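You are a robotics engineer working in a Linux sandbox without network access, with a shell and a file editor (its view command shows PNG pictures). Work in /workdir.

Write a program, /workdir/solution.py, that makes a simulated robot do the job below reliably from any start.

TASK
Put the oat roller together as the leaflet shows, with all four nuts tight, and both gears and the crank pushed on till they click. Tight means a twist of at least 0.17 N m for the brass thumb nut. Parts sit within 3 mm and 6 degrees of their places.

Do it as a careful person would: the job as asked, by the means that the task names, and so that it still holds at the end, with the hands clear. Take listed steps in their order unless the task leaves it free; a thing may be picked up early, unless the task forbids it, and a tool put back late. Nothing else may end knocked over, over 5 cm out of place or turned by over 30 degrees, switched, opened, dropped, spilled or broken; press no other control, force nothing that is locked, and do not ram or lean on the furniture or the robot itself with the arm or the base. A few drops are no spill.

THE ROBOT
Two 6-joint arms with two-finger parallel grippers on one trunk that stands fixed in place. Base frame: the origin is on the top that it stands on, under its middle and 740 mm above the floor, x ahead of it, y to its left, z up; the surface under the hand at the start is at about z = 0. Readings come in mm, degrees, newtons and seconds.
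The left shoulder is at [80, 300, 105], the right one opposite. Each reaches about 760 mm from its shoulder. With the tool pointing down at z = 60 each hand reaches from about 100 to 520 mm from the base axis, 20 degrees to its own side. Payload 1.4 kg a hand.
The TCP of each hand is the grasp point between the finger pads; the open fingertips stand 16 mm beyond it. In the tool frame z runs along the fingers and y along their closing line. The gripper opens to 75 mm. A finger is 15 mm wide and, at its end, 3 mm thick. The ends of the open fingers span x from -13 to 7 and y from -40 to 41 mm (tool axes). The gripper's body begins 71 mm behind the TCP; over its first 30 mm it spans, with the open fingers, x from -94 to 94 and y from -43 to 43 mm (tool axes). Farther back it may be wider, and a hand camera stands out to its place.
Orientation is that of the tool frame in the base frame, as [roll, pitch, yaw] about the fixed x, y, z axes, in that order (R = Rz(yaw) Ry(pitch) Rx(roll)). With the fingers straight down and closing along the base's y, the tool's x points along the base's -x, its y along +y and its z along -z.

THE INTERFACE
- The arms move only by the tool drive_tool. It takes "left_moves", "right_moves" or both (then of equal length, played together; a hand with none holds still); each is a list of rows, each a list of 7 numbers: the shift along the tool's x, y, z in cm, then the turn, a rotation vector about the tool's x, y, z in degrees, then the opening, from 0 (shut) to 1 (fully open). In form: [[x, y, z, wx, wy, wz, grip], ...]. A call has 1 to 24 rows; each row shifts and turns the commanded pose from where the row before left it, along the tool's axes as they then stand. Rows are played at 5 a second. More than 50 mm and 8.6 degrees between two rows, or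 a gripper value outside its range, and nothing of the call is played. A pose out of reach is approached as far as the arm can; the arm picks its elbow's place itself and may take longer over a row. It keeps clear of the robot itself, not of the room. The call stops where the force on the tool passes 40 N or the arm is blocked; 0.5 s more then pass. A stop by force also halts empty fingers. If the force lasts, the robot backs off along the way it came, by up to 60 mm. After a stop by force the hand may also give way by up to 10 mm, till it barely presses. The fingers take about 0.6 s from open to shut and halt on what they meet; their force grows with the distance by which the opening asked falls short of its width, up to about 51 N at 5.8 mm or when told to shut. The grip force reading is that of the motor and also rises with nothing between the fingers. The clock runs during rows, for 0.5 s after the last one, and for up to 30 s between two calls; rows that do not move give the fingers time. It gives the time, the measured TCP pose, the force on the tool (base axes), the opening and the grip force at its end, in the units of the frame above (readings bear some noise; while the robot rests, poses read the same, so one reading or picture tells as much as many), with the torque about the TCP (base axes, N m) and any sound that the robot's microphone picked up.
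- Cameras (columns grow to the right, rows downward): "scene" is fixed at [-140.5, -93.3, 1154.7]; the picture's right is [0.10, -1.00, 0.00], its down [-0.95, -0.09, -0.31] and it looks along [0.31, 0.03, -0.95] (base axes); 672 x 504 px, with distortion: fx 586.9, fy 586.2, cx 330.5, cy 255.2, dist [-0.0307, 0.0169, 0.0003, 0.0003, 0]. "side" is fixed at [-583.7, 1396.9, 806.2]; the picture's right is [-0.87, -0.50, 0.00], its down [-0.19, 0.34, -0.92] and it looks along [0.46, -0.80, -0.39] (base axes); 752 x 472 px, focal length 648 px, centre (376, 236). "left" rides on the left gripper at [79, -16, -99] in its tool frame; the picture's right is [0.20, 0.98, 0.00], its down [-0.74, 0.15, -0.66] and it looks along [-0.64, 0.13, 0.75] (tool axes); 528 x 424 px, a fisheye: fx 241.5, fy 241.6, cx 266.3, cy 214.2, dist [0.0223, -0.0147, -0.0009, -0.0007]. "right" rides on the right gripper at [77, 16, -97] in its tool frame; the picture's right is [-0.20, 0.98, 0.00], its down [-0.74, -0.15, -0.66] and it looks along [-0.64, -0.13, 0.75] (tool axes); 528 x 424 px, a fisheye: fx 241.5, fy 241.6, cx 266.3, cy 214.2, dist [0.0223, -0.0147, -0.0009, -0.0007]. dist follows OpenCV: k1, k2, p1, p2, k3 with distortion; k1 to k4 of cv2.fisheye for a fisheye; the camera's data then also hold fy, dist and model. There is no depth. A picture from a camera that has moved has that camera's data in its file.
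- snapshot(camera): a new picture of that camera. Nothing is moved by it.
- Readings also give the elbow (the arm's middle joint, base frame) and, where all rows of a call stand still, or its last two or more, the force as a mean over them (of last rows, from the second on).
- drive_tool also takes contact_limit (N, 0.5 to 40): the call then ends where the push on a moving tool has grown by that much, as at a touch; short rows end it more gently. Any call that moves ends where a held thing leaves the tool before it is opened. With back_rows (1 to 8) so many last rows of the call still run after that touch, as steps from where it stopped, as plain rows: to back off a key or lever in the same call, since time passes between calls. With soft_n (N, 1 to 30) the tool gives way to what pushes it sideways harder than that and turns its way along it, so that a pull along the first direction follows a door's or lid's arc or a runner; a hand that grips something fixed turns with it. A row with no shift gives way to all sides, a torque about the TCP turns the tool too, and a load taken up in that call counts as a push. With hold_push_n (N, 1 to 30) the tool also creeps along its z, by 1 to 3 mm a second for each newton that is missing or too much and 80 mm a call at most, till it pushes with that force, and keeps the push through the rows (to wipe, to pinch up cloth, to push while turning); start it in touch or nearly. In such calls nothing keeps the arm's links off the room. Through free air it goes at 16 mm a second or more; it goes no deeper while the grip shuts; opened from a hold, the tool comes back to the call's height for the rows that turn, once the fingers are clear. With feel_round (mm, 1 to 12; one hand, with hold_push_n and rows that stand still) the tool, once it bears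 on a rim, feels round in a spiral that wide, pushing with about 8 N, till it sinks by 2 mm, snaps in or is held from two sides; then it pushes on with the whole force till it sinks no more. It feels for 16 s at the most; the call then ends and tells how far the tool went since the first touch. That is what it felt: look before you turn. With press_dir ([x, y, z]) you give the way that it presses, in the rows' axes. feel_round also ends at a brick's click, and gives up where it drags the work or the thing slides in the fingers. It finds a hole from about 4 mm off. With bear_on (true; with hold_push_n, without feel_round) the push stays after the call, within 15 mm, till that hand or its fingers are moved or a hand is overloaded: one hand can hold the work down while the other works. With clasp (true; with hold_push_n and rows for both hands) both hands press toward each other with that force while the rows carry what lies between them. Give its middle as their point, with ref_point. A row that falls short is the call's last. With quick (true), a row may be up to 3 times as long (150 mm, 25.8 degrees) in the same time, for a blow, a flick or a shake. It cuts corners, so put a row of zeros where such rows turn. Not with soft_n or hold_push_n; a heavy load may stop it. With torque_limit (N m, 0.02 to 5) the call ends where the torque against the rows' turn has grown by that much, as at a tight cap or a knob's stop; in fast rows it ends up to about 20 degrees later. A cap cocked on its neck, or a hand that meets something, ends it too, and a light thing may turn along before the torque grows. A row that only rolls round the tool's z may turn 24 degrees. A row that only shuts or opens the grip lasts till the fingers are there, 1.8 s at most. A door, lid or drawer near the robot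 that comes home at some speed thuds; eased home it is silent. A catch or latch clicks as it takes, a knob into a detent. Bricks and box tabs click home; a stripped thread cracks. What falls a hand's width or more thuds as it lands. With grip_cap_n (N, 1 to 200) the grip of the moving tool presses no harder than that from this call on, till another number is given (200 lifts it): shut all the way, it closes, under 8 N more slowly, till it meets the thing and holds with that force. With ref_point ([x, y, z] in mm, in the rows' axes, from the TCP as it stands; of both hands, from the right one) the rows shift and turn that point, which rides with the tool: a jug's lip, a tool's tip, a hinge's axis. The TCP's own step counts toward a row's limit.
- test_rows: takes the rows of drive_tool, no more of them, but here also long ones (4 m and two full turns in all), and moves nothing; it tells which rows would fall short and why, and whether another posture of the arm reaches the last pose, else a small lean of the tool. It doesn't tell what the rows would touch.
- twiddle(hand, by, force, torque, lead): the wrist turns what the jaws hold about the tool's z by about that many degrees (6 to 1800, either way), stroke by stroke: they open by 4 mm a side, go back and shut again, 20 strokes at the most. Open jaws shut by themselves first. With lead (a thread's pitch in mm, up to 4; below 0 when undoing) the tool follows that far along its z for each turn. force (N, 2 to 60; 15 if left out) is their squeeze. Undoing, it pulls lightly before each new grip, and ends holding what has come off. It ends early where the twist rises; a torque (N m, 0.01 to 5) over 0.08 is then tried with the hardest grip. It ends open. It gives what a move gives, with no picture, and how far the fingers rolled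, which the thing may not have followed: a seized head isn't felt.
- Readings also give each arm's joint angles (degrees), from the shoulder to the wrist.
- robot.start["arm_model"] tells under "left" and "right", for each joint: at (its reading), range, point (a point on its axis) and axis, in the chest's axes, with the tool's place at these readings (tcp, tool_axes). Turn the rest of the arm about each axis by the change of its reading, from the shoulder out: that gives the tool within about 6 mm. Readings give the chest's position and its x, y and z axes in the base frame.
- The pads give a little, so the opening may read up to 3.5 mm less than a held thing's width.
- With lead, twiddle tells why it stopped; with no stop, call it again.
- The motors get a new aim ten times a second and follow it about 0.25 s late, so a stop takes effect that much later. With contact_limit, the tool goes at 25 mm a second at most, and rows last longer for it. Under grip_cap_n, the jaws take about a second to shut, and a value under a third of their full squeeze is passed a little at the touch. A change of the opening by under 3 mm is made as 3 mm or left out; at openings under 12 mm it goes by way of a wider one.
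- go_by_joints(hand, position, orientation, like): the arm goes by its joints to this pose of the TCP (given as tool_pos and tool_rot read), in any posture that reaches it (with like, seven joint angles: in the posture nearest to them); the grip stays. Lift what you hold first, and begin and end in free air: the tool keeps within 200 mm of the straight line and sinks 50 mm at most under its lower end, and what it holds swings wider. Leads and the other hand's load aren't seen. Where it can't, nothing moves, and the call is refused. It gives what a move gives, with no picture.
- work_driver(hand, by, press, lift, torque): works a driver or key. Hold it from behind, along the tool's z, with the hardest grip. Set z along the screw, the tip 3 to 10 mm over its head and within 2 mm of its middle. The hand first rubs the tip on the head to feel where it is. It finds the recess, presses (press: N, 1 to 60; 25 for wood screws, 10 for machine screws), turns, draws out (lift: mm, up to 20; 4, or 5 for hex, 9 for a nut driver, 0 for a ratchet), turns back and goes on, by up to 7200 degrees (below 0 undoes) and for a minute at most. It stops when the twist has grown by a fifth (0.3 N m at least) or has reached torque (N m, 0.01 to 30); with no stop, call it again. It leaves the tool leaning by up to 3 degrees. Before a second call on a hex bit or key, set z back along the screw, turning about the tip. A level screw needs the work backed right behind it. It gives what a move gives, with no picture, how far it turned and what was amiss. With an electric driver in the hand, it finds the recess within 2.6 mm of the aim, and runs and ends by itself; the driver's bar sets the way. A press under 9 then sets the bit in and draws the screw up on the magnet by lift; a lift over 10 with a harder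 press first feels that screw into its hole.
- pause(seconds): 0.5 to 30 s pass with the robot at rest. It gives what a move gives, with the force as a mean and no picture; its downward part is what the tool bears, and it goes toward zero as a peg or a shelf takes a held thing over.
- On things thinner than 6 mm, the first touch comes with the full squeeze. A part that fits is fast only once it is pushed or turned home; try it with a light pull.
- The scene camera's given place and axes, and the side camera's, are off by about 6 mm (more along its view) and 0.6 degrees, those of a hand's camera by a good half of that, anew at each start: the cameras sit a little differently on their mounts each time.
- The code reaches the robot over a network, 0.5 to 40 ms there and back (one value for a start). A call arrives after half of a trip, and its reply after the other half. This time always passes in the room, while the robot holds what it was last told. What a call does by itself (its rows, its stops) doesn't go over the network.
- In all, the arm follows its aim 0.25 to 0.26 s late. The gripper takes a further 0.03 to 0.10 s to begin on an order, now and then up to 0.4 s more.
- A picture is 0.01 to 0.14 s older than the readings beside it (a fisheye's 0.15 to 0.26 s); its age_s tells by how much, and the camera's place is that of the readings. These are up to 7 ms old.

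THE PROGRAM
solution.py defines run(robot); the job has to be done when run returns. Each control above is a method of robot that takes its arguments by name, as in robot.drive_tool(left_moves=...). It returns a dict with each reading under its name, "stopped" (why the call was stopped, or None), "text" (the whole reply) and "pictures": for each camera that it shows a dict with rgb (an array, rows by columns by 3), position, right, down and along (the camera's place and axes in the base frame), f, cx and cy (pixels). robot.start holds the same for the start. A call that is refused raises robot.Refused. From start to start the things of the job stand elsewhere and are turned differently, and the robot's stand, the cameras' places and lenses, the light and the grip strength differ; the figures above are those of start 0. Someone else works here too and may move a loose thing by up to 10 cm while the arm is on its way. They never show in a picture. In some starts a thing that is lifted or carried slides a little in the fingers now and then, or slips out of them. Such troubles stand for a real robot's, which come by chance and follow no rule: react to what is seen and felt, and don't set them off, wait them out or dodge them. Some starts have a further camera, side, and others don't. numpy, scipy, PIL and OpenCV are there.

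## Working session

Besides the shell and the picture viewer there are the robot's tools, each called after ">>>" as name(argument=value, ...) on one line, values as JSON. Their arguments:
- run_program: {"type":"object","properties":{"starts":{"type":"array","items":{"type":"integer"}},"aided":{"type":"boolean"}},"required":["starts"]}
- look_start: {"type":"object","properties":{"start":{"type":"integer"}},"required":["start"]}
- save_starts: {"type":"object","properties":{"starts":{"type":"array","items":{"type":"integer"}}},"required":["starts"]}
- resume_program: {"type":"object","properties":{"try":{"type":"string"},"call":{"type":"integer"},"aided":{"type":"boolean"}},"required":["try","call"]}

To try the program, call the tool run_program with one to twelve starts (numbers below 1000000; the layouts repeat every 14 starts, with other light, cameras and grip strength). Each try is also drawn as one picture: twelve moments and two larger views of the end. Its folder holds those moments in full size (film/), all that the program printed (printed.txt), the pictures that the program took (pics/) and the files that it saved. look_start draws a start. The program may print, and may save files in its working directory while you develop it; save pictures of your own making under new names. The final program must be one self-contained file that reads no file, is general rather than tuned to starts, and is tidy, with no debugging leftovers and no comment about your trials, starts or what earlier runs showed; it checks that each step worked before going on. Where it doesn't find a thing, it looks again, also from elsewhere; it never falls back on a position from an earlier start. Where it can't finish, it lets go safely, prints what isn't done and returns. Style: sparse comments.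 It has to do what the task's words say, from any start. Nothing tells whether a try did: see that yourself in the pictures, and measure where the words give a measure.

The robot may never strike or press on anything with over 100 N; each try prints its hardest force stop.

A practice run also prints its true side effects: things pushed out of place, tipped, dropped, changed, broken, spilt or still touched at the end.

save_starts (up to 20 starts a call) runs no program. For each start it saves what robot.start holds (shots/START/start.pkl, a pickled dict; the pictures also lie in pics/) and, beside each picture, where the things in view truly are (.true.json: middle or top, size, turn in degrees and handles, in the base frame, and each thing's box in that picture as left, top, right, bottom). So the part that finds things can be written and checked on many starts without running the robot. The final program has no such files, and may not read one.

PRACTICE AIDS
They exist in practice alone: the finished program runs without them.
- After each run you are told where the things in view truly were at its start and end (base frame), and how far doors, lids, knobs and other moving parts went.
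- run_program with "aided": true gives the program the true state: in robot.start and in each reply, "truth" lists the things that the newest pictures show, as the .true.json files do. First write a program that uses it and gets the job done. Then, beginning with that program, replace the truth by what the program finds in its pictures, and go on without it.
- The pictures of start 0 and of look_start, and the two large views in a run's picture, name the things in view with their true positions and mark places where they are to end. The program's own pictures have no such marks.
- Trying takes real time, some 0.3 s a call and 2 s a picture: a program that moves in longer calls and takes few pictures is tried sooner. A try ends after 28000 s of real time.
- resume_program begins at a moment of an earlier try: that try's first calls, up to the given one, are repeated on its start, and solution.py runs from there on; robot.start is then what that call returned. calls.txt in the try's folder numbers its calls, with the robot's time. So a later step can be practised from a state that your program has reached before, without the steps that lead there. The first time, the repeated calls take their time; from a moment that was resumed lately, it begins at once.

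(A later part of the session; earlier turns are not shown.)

```bash
cd /workdir; cat src/i_job.py; cat src/i_a_scout.py
```

```text
# ---------------------------------------------------------------- carrying things

TIP = np.array([0.0, 0.0, 15.5])
SEARCH = np.array([(0, 0), (1.2, 0), (-1.2, 0), (0, 0), (0, 1), (0, -1), (2.4, 0), (-2.4, 0), (1.4, 1.2), (-1.4, -1.2), (1.4, -1.2), (-1.4, 1.2)])


class Place:
    """Where a thing is to go: it comes in against `out` and first meets its seat `entry` before the goal.

    It is let go `short` of the goal, leaning aside by `lean`, and comes to rest within `play` of `home` from the goal."""

    def __init__(self, goal, entry=0.0, play=None, out=UP, lean=(0, 0, 0), home=(0, 0, 0), short=0.0, turns=None, push=0.0):
        self.out, self.lean, self.home = np.array([out, lean, home], float)
        self.goal, self.entry, self.play, self.short, self.turns, self.push = goal, entry, play, short, turns, push

    def on(self, T):
        place = copy(self)
        place.goal, place.out, place.lean, place.home = T @ self.goal, *(T[:3, :3] @ v for v in (self.out, self.lean, self.home))
        return place

    def left(self, T):
        return (T[:3, 3] - self.goal[:3, 3]) @ self.out

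    def at(self, distance, goal=None):
        return moved(self.goal if goal is None else goal, self.out * distance)

    def goals(self, kind):
        return self.goal @ (symmetries(kind) if self.turns is None else self.turns)

    def paths(self, G):
        free = moved(self.at(self.short, G), self.home)
        return np.stack([free, self.at(self.entry / 2, G), free @ shift(z=-18), free @ shift(z=-36), self.at(self.entry + 16, G)], -3)


def shaft_seat(y, x, end, rest, push, turns=None):
    return Place(shift(x, y, SHAFT_Z) @ rest, end - x, spread(0.6, (0.5, 0.5, 0.5)), (1, 0, 0), turns=turns, push=push)


SEATS = {
    'frame': [Place(shift(STUD_X, 0, PLATE), STUD_TOP - PLATE, spread((0.1, 0.1, 0.8), (0.8, 0.6, 0.1)), lean=(2, 0, 0)).on(rz(a))
              for a in (0, 180)],
    'box': [Place(shift(0, -2.2, PLATE), FRAME_TOP - PLATE, spread((0.1, 0.1, 1), (1, 1, 0.1)), lean=(0, 4.5, 0), home=(0, 3, 0), short=5.5)],
    'fluted roller': [Place(shift(0, -ROLLER_Y, SHAFT_Z), 21, spread((0.1, 0.2, 0.5), (0.7, 0.5, 0.2)))],
    'black roller': [Place(shift(0, ROLLER_Y, SHAFT_Z), 21, spread((0.1, 0.2, 0.5), (0.7, 0.5, 0.2)))],
    'bar': [Place(shift(a * STUD_X, 0, FRAME_TOP), STUD_TOP - FRAME_TOP, spread((0.2, 0.2, 0.7), (0.5, 0.5, 0.1)),
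                  lean=(min(0.5 * a, 0), 0, 0), short=5.5) for a in (-1, 1)],
    'nut': [Place(shift(*at, BAR_TOP), STUD_TOP - BAR_TOP, spread(0.3, (0.2, 0.2, 0.2)), short=6) for at in STUDS],
    'white gear': [shaft_seat(ROLLER_Y, 48, 60, ry(90), 16)],
    'brass gear': [shaft_seat(-ROLLER_Y, 48, 74, ry(90), 16)],
    'crank': [shaft_seat(-ROLLER_Y, 61, 74, np.eye(4), 8, rx(np.arange(-45, 46, 7.5)))],
    'hopper': [Place(shift(0, 0, BAR_TOP), 11, spread((0.2, 0.2, 1), (0.8, 0.8, 0.2)))],
    'lid': [Place(shift(0, 0, BAR_TOP + 70), 6, spread((0.2, 0.2, 1.5), (1.2, 1.2, 0.2)))]}


def pick_paths(G):
    return np.stack([G, G @ shift(z=-18), G @ shift(z=-42), moved(G, 22 * UP)], -3)


def slant(paths):
    """A cost for a tilted closing line; infinite where the hand would dip into the table."""
    low = apply(paths[:, 0], hand_shape(20, 1.0).hull)[..., 2].min(-1)
    return np.where(low > -4, 0.6 * paths[:, 0, 2, 1] ** 2, np.inf)


def wrench(arm, poses, force, slack=0.0):
    """A cost for what a push with the fingertips asks of the soft wrist."""
    torque = np.abs(arm.chain.effort(arm.joints_for(poses, False)[0], TIP, force)[..., 3:]).max(-1)
    return np.where(torque < 3 + slack / 5, torque ** 2 / 2, np.inf)


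def touches(spot, out, toward, azimuths, leans, opening=0):
    """Tool poses whose foremost fingertip corner touches a spot on a face that looks along `out`."""
    side = unit(np.cross(toward, out))
    frame = pose(np.array([np.cross(side, -out), side, -out]).T, spot)
    G = frame @ rz(np.array(azimuths, float))[:, None, None] @ ry(np.array(leans, float))[:, None] @ rz(np.arange(0, 360, 15.0))
    G, tips = G.reshape(-1, 4, 4), hand_shape(opening).hull
    tips = apply(G, tips[tips[:, 2] > 15]) - spot
    weight = np.exp(-(tips @ out))[..., None]
    contact = (tips * weight).sum(1) / weight.sum(1)
    return moved(G, -contact + (contact @ out - (tips @ out).min(1))[:, None] * out)


class Choices:
    """What each grip would cost one arm at one end of a carry; the exact cost is worked out on demand."""

    def __init__(self, room, grips, paths, spares, costs=0.0):
        self.room, self.grips, self.paths, self.spares, self.known = room, grips, paths, spares, {}
        self.costs = costs + slant(paths.reshape(-1, *paths.shape[2:])).reshape(paths.shape[:2])
        self.bound = (self.costs + strain(room.arm, paths, room.slack).max(-1)).min(1)

    def exact(self, i):
        """Cost, index of the path, and the room to leave beside each finger."""
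        if i not in self.known:
            for k, spare in enumerate(self.spares):
                cost, j = self.room.best(self.paths[i], self.costs[i], self.grips[i].opening(spare))
                self.known[i] = cost + k, j, spare
                if j is not None:
                    break
        return self.known[i]

    def some(self, count):
        """The cheaper of the ways that work."""
        order = [i for i in np.argsort(self.bound + [g.cost for g in self.grips]) if self.bound[i] < np.inf]
        return list(islice((Way(self, i) for i in order if self.exact(i)[0] < np.inf), count))


class Way:
    """How one arm uses one grip at one end of a carry."""

    def __init__(self, choices, i):
        self.arm, self.grip = choices.room.arm, choices.grips[i]
        cost, self.index, self.spare = choices.exact(i)
        self.cost, self.path, self.swept = cost + self.grip.cost, choices.paths[i][self.index], np.zeros((0, 4))

    @property
    def zone(self):
        """Spheres round the room that it needs."""
        arm, hand = self.arm, hand_shape(round(self.grip.opening(self.spare)), self.arm.chain.sign).balls
        C, r = arm_balls(arm, arm.joints_for(self.path[0], False)[0], False)
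        return np.vstack([np.c_[C, r], self.swept, *[placed(T, hand) for T in self.path]])


def placed(T, balls):
    return np.c_[apply(T, balls[:, :3]), balls[:, 3]]


def by_cost(ways):
    return sorted(ways, key=lambda way: way.cost)


def pick_choices(room, kind, T, grips):
    tools = np.array([g.tool for g in grips])[:, None]
    return Choices(room, grips, pick_paths(T @ symmetries(kind) @ tools), (6, 3))


def place_costs(arm, place, goals, G, slack=0.0):
    """What it costs to push a thing home with the tool at G, and to leave it swung away from its rest."""
    costs = wrench(arm, G, -place.push * place.out, slack) if place.push else 0.0
    return costs + 8 * (place.turns is not None) * (1 - goals[..., 2, 2])


def place_choices(room, kind, place, grips):
    goals = place.goals(kind)
    G = goals @ np.array([g.tool for g in grips])[:, None]
    return Choices(room, grips, place.paths(G), (3.5, 2), place_costs(room.arm, place, goals, G, room.slack))


def cheapest(first, second):
    """The way to pick whose grip serves both ends of a carry best, in a list that is empty if there is none."""
    own = np.array([g.cost for g in first.grips])
    bound, found = own + first.bound + second.bound, []
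    for i in np.argsort(bound):
        least = found[0].cost if found else np.inf
        if bound[i] >= least - 0.3:
            break
        cost = own[i] + second.exact(i)[0]
        if cost + first.bound[i] < least and cost + first.exact(i)[0] < least:
            found = [Way(first, i)]
            found[0].cost += second.exact(i)[0]
    return found


def overhang(arm, T):
    """How far the fingertips would reach into the table with the held thing at T."""
    low = apply(T @ inv(arm.held.rel), hand_shape(round(arm.opening)).hull)[:, 2].min()
    return np.clip(0.5 - low, 0, 10) * (arm.held.kind not in ROLLERS)


class Hands(Scout):
    """Picking up and putting down."""

    def grasp(self, thing, way):
        arm, grip, turn = way.arm, way.grip, symmetries(thing.kind)[way.index]
        tool, centre, self.tried = turn @ grip.tool, apply(turn, grip.centre), grip
        log('PICK', thing.kind, arm.side, np.round(thing.pose[:3, 3]), 'tool z', np.round((thing.pose @ tool)[:3, 2], 2), 'x', np.round((thing.pose @ tool)[:3, 0], 2), 'centre', grip.centre, 'cost', round(grip.cost, 2), round(way.cost, 2), way.spare)  #D
        self.go(arm, arm.joints_for(thing.pose @ tool @ shift(z=-42))[0], grip.opening(way.spare))
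        self.world.loosen(thing, spread((0, 0, thing.turn_shows), (1, 1, 0)), flat_axes(thing))
        self.sight(arm, thing)
        arm.line(thing.pose @ tool @ shift(z=-18))
        self.sight(arm, thing)
        arm.line(thing.pose @ tool, 8)
        arm.settle(thing.pose @ tool, apply(inv(tool), centre), within=0.6)
        arm.hold = Grip(tool, centre, grip.width, grip.cost)

    def pick(self, thing, way):
        self.grasp(thing, way)
        arm, grip, tool, centre = way.arm, way.grip, way.arm.hold.tool, way.arm.hold.centre
        arm.hold.origin, arm.hold.match = arm.pose, thing.match or 0
        if thing.outline[:, 2].min() < 14:
            thing.stood = thing.pose
        self.world.hand_over(thing, arm)
        arm.fingers(0)
        log('closed', arm.opening, 'for', grip.width, 'rel', np.round(twist_of(inv(tool) @ inv(thing.rel)) * [57.3, 57.3, 57.3, 1, 1, 1], 1))  #D
        if not max(grip.width - 4.5, 0.8) < arm.opening < grip.width + 2.5:
            self.let_go(arm, max(grip.opening(way.spare), arm.opening + 6), None)
            thing.lost = True
            raise Trouble('the grip on the %s failed' % thing.kind)
        axes = pose(tool[:3, :3], centre)
        self.world.loosen(thing, spread((1.5, 0.5, 1.5), (0.4, 1.5, 0.4)), axes)
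        self.world.pin(thing, inv(tool), spread((0.5, 20, 0.5), (20, 0.2, 20)), axes)
        arm.load = WEIGHT.get(thing.kind, 0.3)
        arm.line(moved(arm.pose, 22 * UP), 8, rest=2)
        self.check_hold(arm, 1.0)

    def check_hold(self, arm, slip):
        """Sees how the held thing lies in the fingers now; True if it has slid."""
        thing, sd = arm.held, spread((0.4, 1.5, 0.8), (1, 0.1, 1))
        before, axes = thing.rel, pose(inv(thing.rel)[:3, :3], arm.hold.centre)
        self.world.loosen(thing, slip * sd, axes)
        arm.look()
        swung = sd * (1, 8, 1, 1, 1, 1)
        self.world.widen(arm, arm.view, thing, (swung, 4 * sd, 8 * sd), axes, np.clip(arm.hold.match - 0.14, 0.42, 0.62))
        arm.hold.match = max(arm.hold.match, thing.match or 0)
        log('in hand', np.round(twist_of(inv(arm.hold.tool) @ inv(thing.rel)) * [57.3, 57.3, 57.3, 1, 1, 1], 1), thing.match, 'F', arm.force, arm.torque)  #D
        return max(gap(before @ axes, thing.rel @ axes)) > 3.5

    def let_go(self, arm, opening, parent):
        thing = arm.held
        self.world.hand_over(thing, parent)
        arm.load, arm.push, arm.target = 0.0, None, arm.q
        arm.play([arm.chain.forward(arm.q)] * 3, [arm.grip, opening, opening])
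        self.world.loosen(thing, spread(0.7, 0.7))
        arm.retreat()

    def carry(self, arm, place):
        """Brings the held thing to just before its place; returns the goal chosen and the room beside the fingers."""
        thing, arm.place = arm.held, place
        for _ in range(3):
            grip = Grip(inv(thing.rel), arm.hold.centre, arm.hold.width, 0)
            _, j, spare = place_choices(Room(arm, alone=True, slack=2.5), thing.kind, place, [grip]).exact(0)
            if j is None:
                raise Trouble('the %s cannot be put in place as it is held' % thing.kind)
            turn = inv(place.goal) @ place.goals(thing.kind)[j]
            log('CARRY', thing.kind, round(_, 1), 'tool z', np.round((place.goal @ turn @ grip.tool)[:3, 2], 2))  #D
            self.go(arm, arm.joints_for(place.at(place.entry + 16) @ turn @ grip.tool)[0])
            if not self.check_hold(arm, 1.5):
                break
        return turn, spare

    def set_down(self, arm, T):
        thing, place = arm.held, Place(moved(T, overhang(arm, T) * UP), 8 * (arm.held.kind in ROLLERS))
        turn, spare = self.carry(arm, place)
        arm.line(place.at(5) @ turn @ inv(thing.rel))
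        arm.line(place.at(-1.5) @ turn @ inv(thing.rel), 3, trust=0)
        self.let_go(arm, arm.hold.opening(spare), None)
        self.world.put_on_table(thing, T if thing.kind in ROLLERS else T @ turn, 2, 3)
        if thing.dropped:
            self.refind(thing)
        else:
            self.sight(arm, thing)

    def insert(self, arm, locate):
        """Feeds the held thing a little way into the place that `locate` gives from what is known."""
        thing = arm.held
        turn, spare = self.carry(arm, locate())
        for offset in SEARCH:
            for _ in range(2):
                place = locate()
                T = place.at(place.entry + 3) @ turn @ inv(thing.rel)
                arm.line(T, 6)
                self.check_hold(arm, 0.3)
                place = locate()
                if gap(T @ thing.rel, place.at(place.entry + 3) @ turn)[0] < 1.5:
                    break
            across = unit(np.cross(place.out, thing.middle - arm.camera[:3, 3]))
            T = moved(place.at(place.entry + 2.5), offset @ np.array([np.cross(across, place.out), across])) @ turn @ inv(thing.rel)
            arm.line(T)
            arm.settle(T, thing.rel[:3, 3], place.out)
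            before, depth = arm.force, 8.5 if place.push else min(5.0, place.entry - place.short - 1.5 * bool(place.short))
            arm.line(moved(T, -place.out * (2.5 + depth)), 1.5, trust=0, contact_limit=14)
            left, resisted = place.left(thing.pose), (arm.force - before) @ place.out > 5
            log('bite', offset, 'left', round(left, 1), 'of', place.entry, 'F', arm.force - before, arm.torque, 'off', self.off(thing, place, turn), arm.stopped)  #D
            if left < place.entry - 5.7 or (not place.push and not resisted and left < place.entry - depth + 1.9):
                return turn, spare
            arm.line(T, 3, trust=0)
        raise Trouble('the %s does not go in' % thing.kind)

    def slide(self, arm, place, turn, end, lean=0.0, within=1.6, tries=7):
        """Slides the held thing on until it is `end` from its goal, freeing it where it catches; True if it got there."""
        thing, left = arm.held, None
        side = unit(np.cross(place.out, (0.1, 1, 0.1)))
        for k in range(tries):
            wander = lean + 1.2 * min(k, 1) * rotvec(2.4 * k * place.out) @ side
            tool = moved(place.goal, wander) @ turn @ inv(thing.rel)
            if k:
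                arm.line(place.at(min(left + 2.5, place.entry - 2), tool), 3, trust=0)
            arm.line(place.at(end - 1.5, tool), 5, trust=0, contact_limit=6 + arm.load + 1.5 * k)
            if k % 3 == 2:
                self.check_hold(arm, 0.7)
            left = place.left(thing.pose)
            log('slide', k, 'F', arm.force, arm.torque, 'off', self.off(thing, place, turn), arm.stopped)  #D
            if left < end + within:
                return True
        return False

    def off(self, thing, place, turn):  #D
        return np.round(twist_of(inv(place.goal @ turn) @ thing.pose) * [57.3, 57.3, 57.3, 1, 1, 1], 1)  #D

    def poise(self, spots, out, leans, force, distance, opening=0, skip=(), extra=()):
        """Brings a fingertip to some distance before one of some spots on a face that looks along `out`: (arm, touching pose)."""
        found = []
        for arm, spot in product(self.arms, spots):
            G = touches(spot, out, (0.1, 0.3, 1), range(0, 360, 30), leans, opening)
            paths = np.stack([moved(G, d * out) for d in (3, distance / 2, distance)], 1)
            costs = wrench(arm, G, -force * out) + 2 * (1 + G[:, :3, 2] @ out)
            costs += sum(3 * old.cost * (G[:, :3, 2] @ old.way > 0.9) for old in self.poised if old.arm is arm)
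            cost, i = Room(arm, skip, extra, True).best(paths, costs, opening, 300)
            if i is not None:
                found.append((cost, arm, G[i]))
        if not found:
            raise Trouble('no finger gets to the place to push')
        cost, arm, G = min(found, key=lambda f: f[0])
        log('POISE', arm.side, cost, np.round(G[:3, 2], 2), np.round(out, 2))  #D
        self.tried = SimpleNamespace(arm=arm, way=G[:3, 2], cost=0.0)
        self.poised.append(self.tried)
        self.go(arm, arm.joints_for(moved(G, distance * out))[0], opening)
        return arm, G

    def press(self, thing, place, spots, forces, opening=0, lean=60, enough=np.inf):
        """Presses a thing on toward its place with the fingertips, at one of some spots (in its frame)."""
        before = thing.pose
        arm, G = self.poise(apply(before, spots), place.out, range(0, lean + 1, 12), min(forces[-1], enough, 18), 30, opening)
        arm.look()
        G, place = thing.pose @ inv(before) @ G, place.on(thing.pose @ inv(before))
        arm.line(place.at(3, G))
        T = place.at(-place.left(thing.pose), G)
        self.push(arm, T, TIP, place.out, forces, enough)
        arm.line(place.at(30, T))
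        return arm

    def shove(self, thing, goal, spot, out, past):
        """Moves a light thing sideways to a goal, with a fingertip on a spot (in its frame) that looks along `out`."""
        before, distance = self.base.pose, max((apply(thing.pose, spot) - apply(goal, spot)) @ out, 0) + 14
        arm, G = self.poise([apply(goal, spot)], out, range(15, 91, 15), 3, distance, 0, (thing,), [(thing.shape, goal)])
        arm.look()
        G = self.base.pose @ inv(before) @ G
        arm.line(moved(G, distance * out))
        arm.line(moved(G, -past * out), 2.5, trust=0, rest=3)
        arm.line(moved(G, 14 * out), 5)
        return arm

    def push(self, arm, T, point, out, forces, enough=np.inf):
        """Pushes harder and harder, till there is a click or the force felt is enough."""
        arm.clicked, idle = False, arm.force
        for force in forces:
            went = arm.line(T, 3, trust=0, push=(point, -force * out), rest=3)
            log('push', force, 'F', round((arm.force - idle) @ out, 1), arm.force, arm.torque, 'off', apply(arm.pose, point) - apply(T, point), round(gap(arm.pose, T)[1], 1), arm.clicked)  #D
            if arm.clicked or not went or (arm.force - idle) @ out > enough or (apply(T, point) - apply(arm.pose, point)) @ out > 6:
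                break
        arm.line(T, 3, trust=0)


# ---------------------------------------------------------------- keeping track of things

LOOKOUTS = (((-15, 75, 82, 60, 110), (5, 60, -50)), ((15, 45, 82, 60, 110), (35, -20)), ((-15, 75, 82, 120, -110), (110, 50, -10)))


def flat_axes(thing):
    return pose(thing.pose[:3, :3].T, thing.shape.middle)


class Scout:
    def __init__(self, robot):
        self.robot, self.world = robot, World()
        self.arms = [Arm(robot, self.world, side) for side in ('left', 'right')]
        self.scene = FixedEye(self.world, robot.start['pictures']['scene'])
        self.base, self.table, self.reserved = self.world.of('base')[0], None, []
        self.tried, self.poised = None, []

    def loose(self, *kinds):
        """The parts that still lie about, of some kinds or of all."""
        return [t for t in self.world.of(*(kinds or SEATS)) if t.parent is None and not t.lost]

    def park(self, arm, avoid=None):
        """Puts an arm up out of the way, and clear of the spheres `avoid`."""
        parked, room = np.abs(arm.target[1:] - PARKED).max() < 2, Room(arm)

        def space(yaw):
            C, r = arm_balls(arm, np.r_[yaw, PARKED])
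            if room.ball_gaps(np.r_[yaw, PARKED][None]).min() < 15:
                return -np.inf
            return 0 if avoid is None else min((cdist(C, avoid[0]) - r[:, None] - avoid[1])[5:].min(), 70)

        yaw = max([arm.target[0]] * int(parked) + [-15, -40, 10, -65, 35, -90], key=space)
        if not parked or yaw != arm.target[0]:
            arm.travel(np.r_[yaw, PARKED])

    def go(self, arm, q, grip=None):
        for other in self.arms:
            if other is not arm:
                self.park(other, arm_balls(arm, q))
        arm.travel(q, grip)

    def shoot(self, eye):
        if eye is self.scene:
            shot = Shot(self.world, eye, self.robot.snapshot(camera='scene')['pictures']['scene'])
            self.world.observe(eye, shot.view)
            scene_log(self, shot)  #D
        else:
            shot = Shot(self.world, eye, eye.picture())
            eye.look(shot.view)
        return shot

    def find(self, things, shots, area, least=0.66):
        for thing in things:
            thing.lost = True
        Chart(self.world, [shot for shot in shots if shot.eye.settled], area).find(things, least)
        log('find', *['%s %s' % (t.kind, '--' if t.lost else '%s %d %.2f' % (np.round(t.pose[:2, 3]), yaw_of(t.pose), t.sure)) for t in things])  #D
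        if area is EVERYWHERE and len(shots) > 3: dump_shots(self, shots)  #D
        return not any(thing.lost for thing in things)

    def survey(self):
        shots = [] if self.scene.settled else [Shot(self.world, self.scene, self.robot.start['pictures']['scene'])]
        for arm in self.arms:
            arm.follow([np.r_[arm.q[0], PARKED[:4], arm.q[5]], np.r_[-45, PARKED]], 42)
        shots.append(self.shoot(self.scene))
        self.scene.settled = True
        self.find(self.world.things, shots, EVERYWHERE, 0.88)
        for thing in self.world.known:
            self.world.tie(thing, self.scene)
        self.search(self.world.things, shots)
        corners = [apply(t.pose, t.shape.hull) for t in self.world.things] + [FOOT_PLATES, [(-48, 0, 0)]]
        self.table = ConvexHull(np.vstack(corners)[:, :2]).equations
        for thing in self.world.of(*TWO_WAYS):
            if thing.sure < (0.4 if thing is self.base else 0.2):
                self.refind(thing, shots)

    def search(self, things, shots):
        """Looks over the whole table, from more and more places, until these things are found."""
        for posture, yaws in LOOKOUTS:
            for arm, yaw in product(self.arms, yaws):
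                q = np.r_[yaw, posture]
                if Room(arm, alone=True).ball_gaps(q[None]).min() > 15:
                    self.go(arm, q, 75)
                    shots.append(self.shoot(arm))
            if self.find(things, shots, EVERYWHERE):
                return
        raise Trouble('not found: ' + ', '.join(thing.kind for thing in things if thing.lost))

    def vantage(self, spot, distance, shun=()):
        """Brings a hand's camera to where it sees a spot well, from another side than the places `shun`; returns the arm."""
        views = (rz(np.arange(0, 360, 30.0))[:, None] @ ry(np.arange(12, 70, 14.0)) @ rx(180)).reshape(-1, 4, 4)
        views = (views[:, None] @ rz(np.arange(0, 360, 45.0))).reshape(-1, 4, 4)
        cost = 4 * (1 + views[:, 2, 2]) + sum(np.clip(12 * (views[:, :3, 2] @ unit(spot - eye) - 0.75), 0, 3) for eye in shun)
        found = []
        for arm in self.arms:
            G = shift(*spot) @ views @ shift(z=-distance) @ rx(-15) @ inv(arm.mount)
            Q = arm.joints_for(G, False)[0]
            margins = np.stack([G, G @ shift(z=20), moved(G, -15 * UP)], 1)
            total, i = Room(arm, alone=True).best(margins, cost + np.abs(Q - arm.q).sum(1) / 300 + 9 * (G[:, 2, 3] < 105), 75, 200)
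            if i is not None:
                found.append((total, arm, Q[i]))
        if not found and distance < 320:
            return self.vantage(spot, distance + 40, shun)
        if not found:
            raise Trouble('a place cannot be looked at')
        _, arm, q = min(found, key=lambda f: f[0])
        self.go(arm, q, 75)
        return arm

    def in_cradle(self, roller):
        """Whether a lost roller has fallen back into the cradle; if so, it is placed there."""
        def warmth(P):
            rgb = lookup(arm.view.soft, arm.view.lens.project(apply(inv(arm.camera), P))) + 6
            return np.median(np.log(rgb[:, 0] / rgb[:, 2]))

        cradle, along = self.world.of('cradle')[0], np.outer(np.arange(-20, 21, 4), X)
        arm = self.vantage(cradle.middle, 200)
        arm.look()
        wood = warmth(apply(cradle.pose, [(x, y, 29) for x in (-39, 39) for y in range(-16, 17, 4)]))
        seats = [cradle.pose @ shift(0, *at) for at in CRADLE_SEATS]
        log('warmth', wood, [warmth(apply(T, along)) for T in seats])  #D
        seats = [T for T in seats if warmth(apply(T, along)) < wood - 0.2 and all(gap(T, t.pose)[0] > 15 for t in self.loose(*ROLLERS))]
        if seats:
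            guesses = [T @ shift(x) @ rz(turn) for T in seats for turn in (0, 180) for x in (0, -6, 6)]
            self.world.try_starts(arm, arm.view, roller, guesses, spread((0.01, 0.3, 1.5), (3, 2, 0.3)))
            roller.lost = (roller.match or 0) < 0.42
            roller.dropped &= roller.lost
        return not roller.lost

    def refind(self, thing, shots=()):
        """Looks for a thing round its last place, and then everywhere, until it is plain how it lies."""
        spot, shots, eyes, missed = thing.middle, list(shots), [], 0
        things = [thing, *self.world.of(*ROLLERS)] if thing.kind == 'cradle' else [thing]
        if not shots:
            shots.append(self.shoot(self.scene))
            self.find(things, shots, (spot[:2] - 330, spot[:2] + 330), 0.8)
        if thing.kind in ROLLERS and thing.lost and self.in_cradle(thing):
            return
        for _ in range(6):
            if thing.lost and missed >= 2:
                thing.dropped, eyes, missed = thing.kind in TUMBLES, [], 0
                self.search(things, shots)
            spot = spot if thing.lost else thing.middle
            arm = self.vantage(spot, 300 if thing.lost else 230 if thing.shape.radius > 25 else 170, eyes)
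            thing.lost = True
            eyes.append(arm.camera[:3, 3])
            shots.append(self.shoot(arm))
            if not self.find(things, shots, (spot[:2] - 240, spot[:2] + 240)):
                missed += 1
            elif len(eyes) > thing.dropped and thing.sure > (0.3 if thing is self.base else 0.15) or len(eyes) > 2 + (thing is self.base):
                thing.dropped = False
                return
        if thing.lost:
            raise Trouble('not found: ' + thing.kind)

    def review(self):
        """Finds anew what is lost, or no longer shows where it was."""
        view, gone = self.shoot(self.scene).view, [t for t in self.world.things if t.lost]
        for thing in self.loose() + [self.base]:
            if thing.match is not None:
                gone += [thing] * (thing.match < min(0.3, thing.shown - 0.2))
                thing.shown = thing.match
        for thing in gone:
            log('GONE', thing.kind, thing.lost, thing.match, np.round(thing.middle))  #D
            if any(t.parent is thing for t in self.world.things):
                self.world.widen(self.scene, view, thing, [spread((0, 0, k / 3), (k, k, 0)) for k in (6, 15, 40)], flat_axes(thing))
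            else:
                self.refind(thing)

    def sight(self, arm, thing):
        arm.look()
        self.world.widen(arm, arm.view, thing, [spread((0, 0, thing.turn_shows * k / 1.5), (k, k, 0)) for k in (4, 11)], flat_axes(thing))
        if (thing.match or 0) < 0.38:
            thing.lost = not any(t.parent is thing for t in self.world.things)
            raise Trouble('the %s is not where it was' % thing.kind)
```

```bash
cd /workdir; cat fd.py; echo ------; cat fy1.py; echo ------; grep -n -i -B1 -A9 "def nut\|def brass\|def gear\|'nut'" src/d_parts.py | head -120; cat src/k_haul.py | tail -60
```

```text
# offline test of the finder on the saved surveys
exec(open('sv.py').read().split("def calibrated")[0])
ArmModel.grip=75
def errs(kind,T,TR):
    best=(999,999)
    for k,G in TR:
        if k==kind:
            sh=shape_of(k); d=np.linalg.norm(apply(T,sh.middle)-apply(G,sh.middle)); a=gap(T,G)[1]
            if k in ROUND: a=0
            if k in('bar','lid','hopper'): a=min(a,180-a)
            best=min(best,(d,a))
    return best
def survey(n,verbose=True):
    S=pickle.load(open('runs/021_start%d/shots.pkl'%n,'rb')); W=World(); arms=[ArmModel(W,s) for s in('left','right')]; eye=FixedEye(W,S[0]['pic']); TR=layout_truth(n); shots=[]; L=[]
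    Chart.tried=lambda s,k,c,e,m,T:L.append((k,c,e,*errs(k,T,TR),m,*T[:2,3],yaw_of(T)))
    def shoot(s):
        for a,q,o in zip(arms,s['q'],s['opening']): a.q,a.opening=q,o
        e=eye if s['cam']=='scene' else arms[s['cam']=='right']; shots.append(Shot(W,e,s['pic'])); return e
    def report(tag):
        print(n,tag,'%.0fs'%(time.time()-t0),' '.join('%s:%s'%(t.kind[:3],'--' if t.lost else '%d,%d,%d'%(*t.pose[:2,3],yaw_of(t.pose)) if t.kind=='leaflet' else '%.0f/%.0f'%errs(t.kind,t.pose,TR)) for t in W.things),'SURE',*['%s %.2f'%(t.kind[:3],t.sure) for t in W.of(*TWO_WAYS)],flush=True)
    t0=time.time(); shoot(S[0]); shoot(S[1]); Chart(W,shots,EVERYWHERE).find(W.things,0.9); report('scene'); L1=L[:]; L.clear()
    for s in S[2:]:
        if s['cam']=='scene': continue
        e=shoot(s)
        for _ in range(1 if e.settled else 2):
            e.forget_play(0); tr=W.observe(e,shots[-1].view,None,True); e.looks+=sum(t.quality>0.5 for t in tr)>2
    for t in W.things: t.lost=True
    t0=time.time(); Chart(W,shots,EVERYWHERE).find(W.things,0.66); report('all  ')
    return W,shots,L1,L
if __name__=='__main__':
    out={}
    for n in map(int,sys.argv[1:]):
        W,shots,L1,L=survey(n); out[n]=(L1,L,[(t.kind,t.pose,t.lost) for t in W.things]); pickle.dump(out[n],open('/tmp/fd%d.pkl'%n,'wb'))
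------
exec(open('dev.py').read())
def log(*a): print(*a)
ArmModel.grip=75
def pic(d,n):
    p=json.load(open('runs/%s/pics/%s.json'%(d,n))); p['rgb']=cv2.imread('runs/%s/pics/%s.png'%(d,n))[...,::-1].copy(); return p
d='037_start154'; W=World(); arms=[ArmModel(W,s) for s in('left','right')]; P=pic(d,'000_scene'); print({k:v for k,v in P.items() if k!='rgb'}); eye=FixedEye(W,P); shots=[]
for n,q in (('000_scene',None),('004_scene',np.r_[-45.,PARKED])):
    for a,s in zip(arms,(1,-1)): a.opening=75; a.q=q if q is not None else a.chain.inverse(shift(397,298*s,132)@rz(180)@rx(180))[0]
    shots.append(Shot(W,eye,pic(d,n)))
t0=time.time(); ch=Chart(W,shots,EVERYWHERE); print(len(ch.shots)); ch.find(W.things,0.88); print([(t.kind,np.round(t.middle)) for t in W.known],time.time()-t0)
cv2.imwrite('/tmp/m.png',np.hstack([(s.view.rgb[...,::-1]*(0.4+0.6*s.full_size(~s.robot))[...,None]).astype(np.uint8) for s in shots]))
------
29-def shape_of(kind, stock=()):
30:    s = Shape(1.5 if kind in ('nut', 'white gear', 'brass gear') else 2.5)
31-    if kind == 'base':
32-        s.box((-85, 85), (-72, 72), (4, 18.8), 'dark').box((-26, 26), (59.5, 66), (18.8, 30), 'dark')
33-        for at in STUDS:
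34-            s.rod(2, 18.8, STUD_TOP, 2.9, 'steel', at)
35-    elif kind == 'frame':
36-        s.box((-7.9, 7.9), (-54, 54), (0, 71.5), 'green').box((7.9, 22), (-54, 54), (0, 6), 'green')
37-        s.prism(0, -7.9, 7.9, [(-10.5, 71.5), (10.5, 71.5), (10.5, 80), (8.5, 82), (-8.5, 82), (-10.5, 80)], 'green')
38-        s.loft(*[[(x, -46, 6), (x, 46, 6), (x, 3, 58), (x, -3, 58)] for x in (7.9, 10.6)], 'green', False)
39-        for a in (-1, 1):
--
44-        s.hole(2, 9.8, 3.8, (0, -STUD_Y)).hole(2, 9.8, 3.8, (0, STUD_Y))
45:    elif kind == 'nut':
46-        s.rod(2, 4, 15, 11.75, 'brass').hole(2, 15, 3.1).rod(2, 0, 4, 7, 'brass').hole(2, 0, 3.1)
47-    elif kind == 'white gear':
48-        s.rod(2, 0, 12, 17.6, 'white').hole(2, 12, 3.8).hole(2, 0, 3.8)
49-    elif kind == 'brass gear':
50-        s.rod(2, 0, 12, 14.2, 'brass').hole(2, 12, 5).hole(2, 0, 5)
51-    elif kind in ROLLERS:
52-        add_roller(s, kind)
53-    elif kind == 'crank':
54-        s.rod(0, 0, 17, 10.8, 'green').hole(0, 0, 5).box((11.2, 17), (-6.5, 6.5), (-55, 0), 'green')
--
84-ROLLERS = ('fluted roller', 'black roller')
85:ROUND, CLICKING = ('nut', *GEARS), (*GEARS, 'crank')
86-COUNT = {'base': 1, 'leaflet': 1, 'lid': 1, 'hopper': 1, 'frame': 2, 'cradle': 1, 'fluted roller': 1, 'black roller': 1,
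87:         'box': 1, 'crank': 1, 'bar': 2, 'white gear': 1, 'brass gear': 1, 'nut': 4}
88-WEIGHT = {'frame': 4.0, 'bar': 1.3, 'fluted roller': 3.5, 'black roller': 3.5, 'hopper': 0.8, 'lid': 0.8,
89-          'box': 0.6, 'crank': 0.6}
90-
91-
92-# ---------------------------------------------------------------- the hand (tool frame)
93-
94-FINGER = [(15.4, 5.5, -5, 0, 3.1, 3.1), (0, 5.7, -18.4, 0, 5.4, 5), (-30.6, 6.5, -46, 2, 14.5, 4), (-60, 6.1, -80, 3.6, 28, 15)]
95-FINGER_BULK = [(16, 7, -7, 0, 3.2, 3.2), (0, 7, -21, 0, 5.8, 5.8), (-31, 7.5, -49, 0, 15, 12), (-71, 8, -94, 0, 32, 30)]
96-
        T = B @ flat_pose(trail(stud, ((apply(arm.pose, point) - start) @ B[:3, :3])[:2])[-1])
        self.world.put(base, T, None, spread((0.05, 0.05, 2 + np.linalg.norm(step) / 20), (2, 2, 0.1)), shift(*stud))
        arm.line(T @ tool, 3, trust=0)
        arm.fingers(arm.hold.opening(way.spare))
        arm.resync()
        arm.retreat(42)
        self.sight(arm, base)
        log('after', flat_state(T) * [1, 1, 57.3], flat_state(base.pose) * [1, 1, 57.3], base.match, 'planned', flat_state(B @ flat_pose(TRAILS[stroke, -1])) * [1, 1, 57.3], 'stud', stud, 'step', step)  #D
        return np.linalg.norm(apply(base.pose, arm.hold.centre) - start) > 14

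    def bring_base(self):
        awkward, stuck, barred, hauls = self.awkwardness(), [], [], 0
        self.tried_ends = np.zeros(awkward.shape, bool)
        for _ in range(36):
            in_the_way = []
            try:
                self.review()
                strokes, states, in_the_way = self.settled_route(awkward, stuck, barred)
                if not strokes or hauls > 13:
                    break
                self.reserve(states)
                if in_the_way:
                    in_the_way.sort(key=lambda t: np.linalg.norm(t.middle - self.base.middle))
                    self.put_aside(in_the_way[0])
                    continue
                barred.append(strokes[0])
                for way in self.haul_ways(strokes[0])[:1]:
                    barred, hauls = [] if self.haul(strokes[0], way) else barred, hauls + 1
            except Trouble as trouble:
                stuck += [t for t in in_the_way[:1] if not t.lost]
                self.recover(trouble)
        self.reserve([flat_state(self.base.pose)])

    def recover(self, trouble):
        """Frees the hands after a step went wrong."""
        log('TROUBLE', repr(trouble), traceback.format_exc() if not isinstance(trouble, Trouble) else '')  #D
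        print('Trying again:', trouble)
        if self.tried:
            self.tried.cost, self.tried = self.tried.cost + 0.8, None
        for arm in self.arms:
            arm.resync()
            if arm.held:
                self.put_back(arm)
            elif arm.pose[2, 3] < 230:
                if arm.grip < arm.opening - 1:
                    arm.fingers(arm.opening + 10)
                arm.retreat(30)

    def put_back(self, arm):
        thing, place = arm.held, arm.place
        if place and place.left(thing.pose) < place.entry + 8 and gap(place.at(place.left(thing.pose)), thing.pose)[0] < 12:
            arm.line(place.at(place.entry + 16 - place.left(thing.pose), arm.pose), 4, trust=0)
        self.check_hold(arm, 2)
        way = held_way(arm, inv(moved(thing.stood, overhang(arm, thing.stood) * UP) @ inv(thing.rel)) @ thing.stood)
        if place_choices(Room(arm, alone=True, slack=2.5), thing.kind, Place(thing.stood), [way.grip]).some(1):
            return self.set_down(arm, thing.stood)
        found = self.best_stop(thing, [way])
        if not found:
            raise Trouble('there is no room for the %s' % thing.kind)
        self.set_down(arm, found[1])
```

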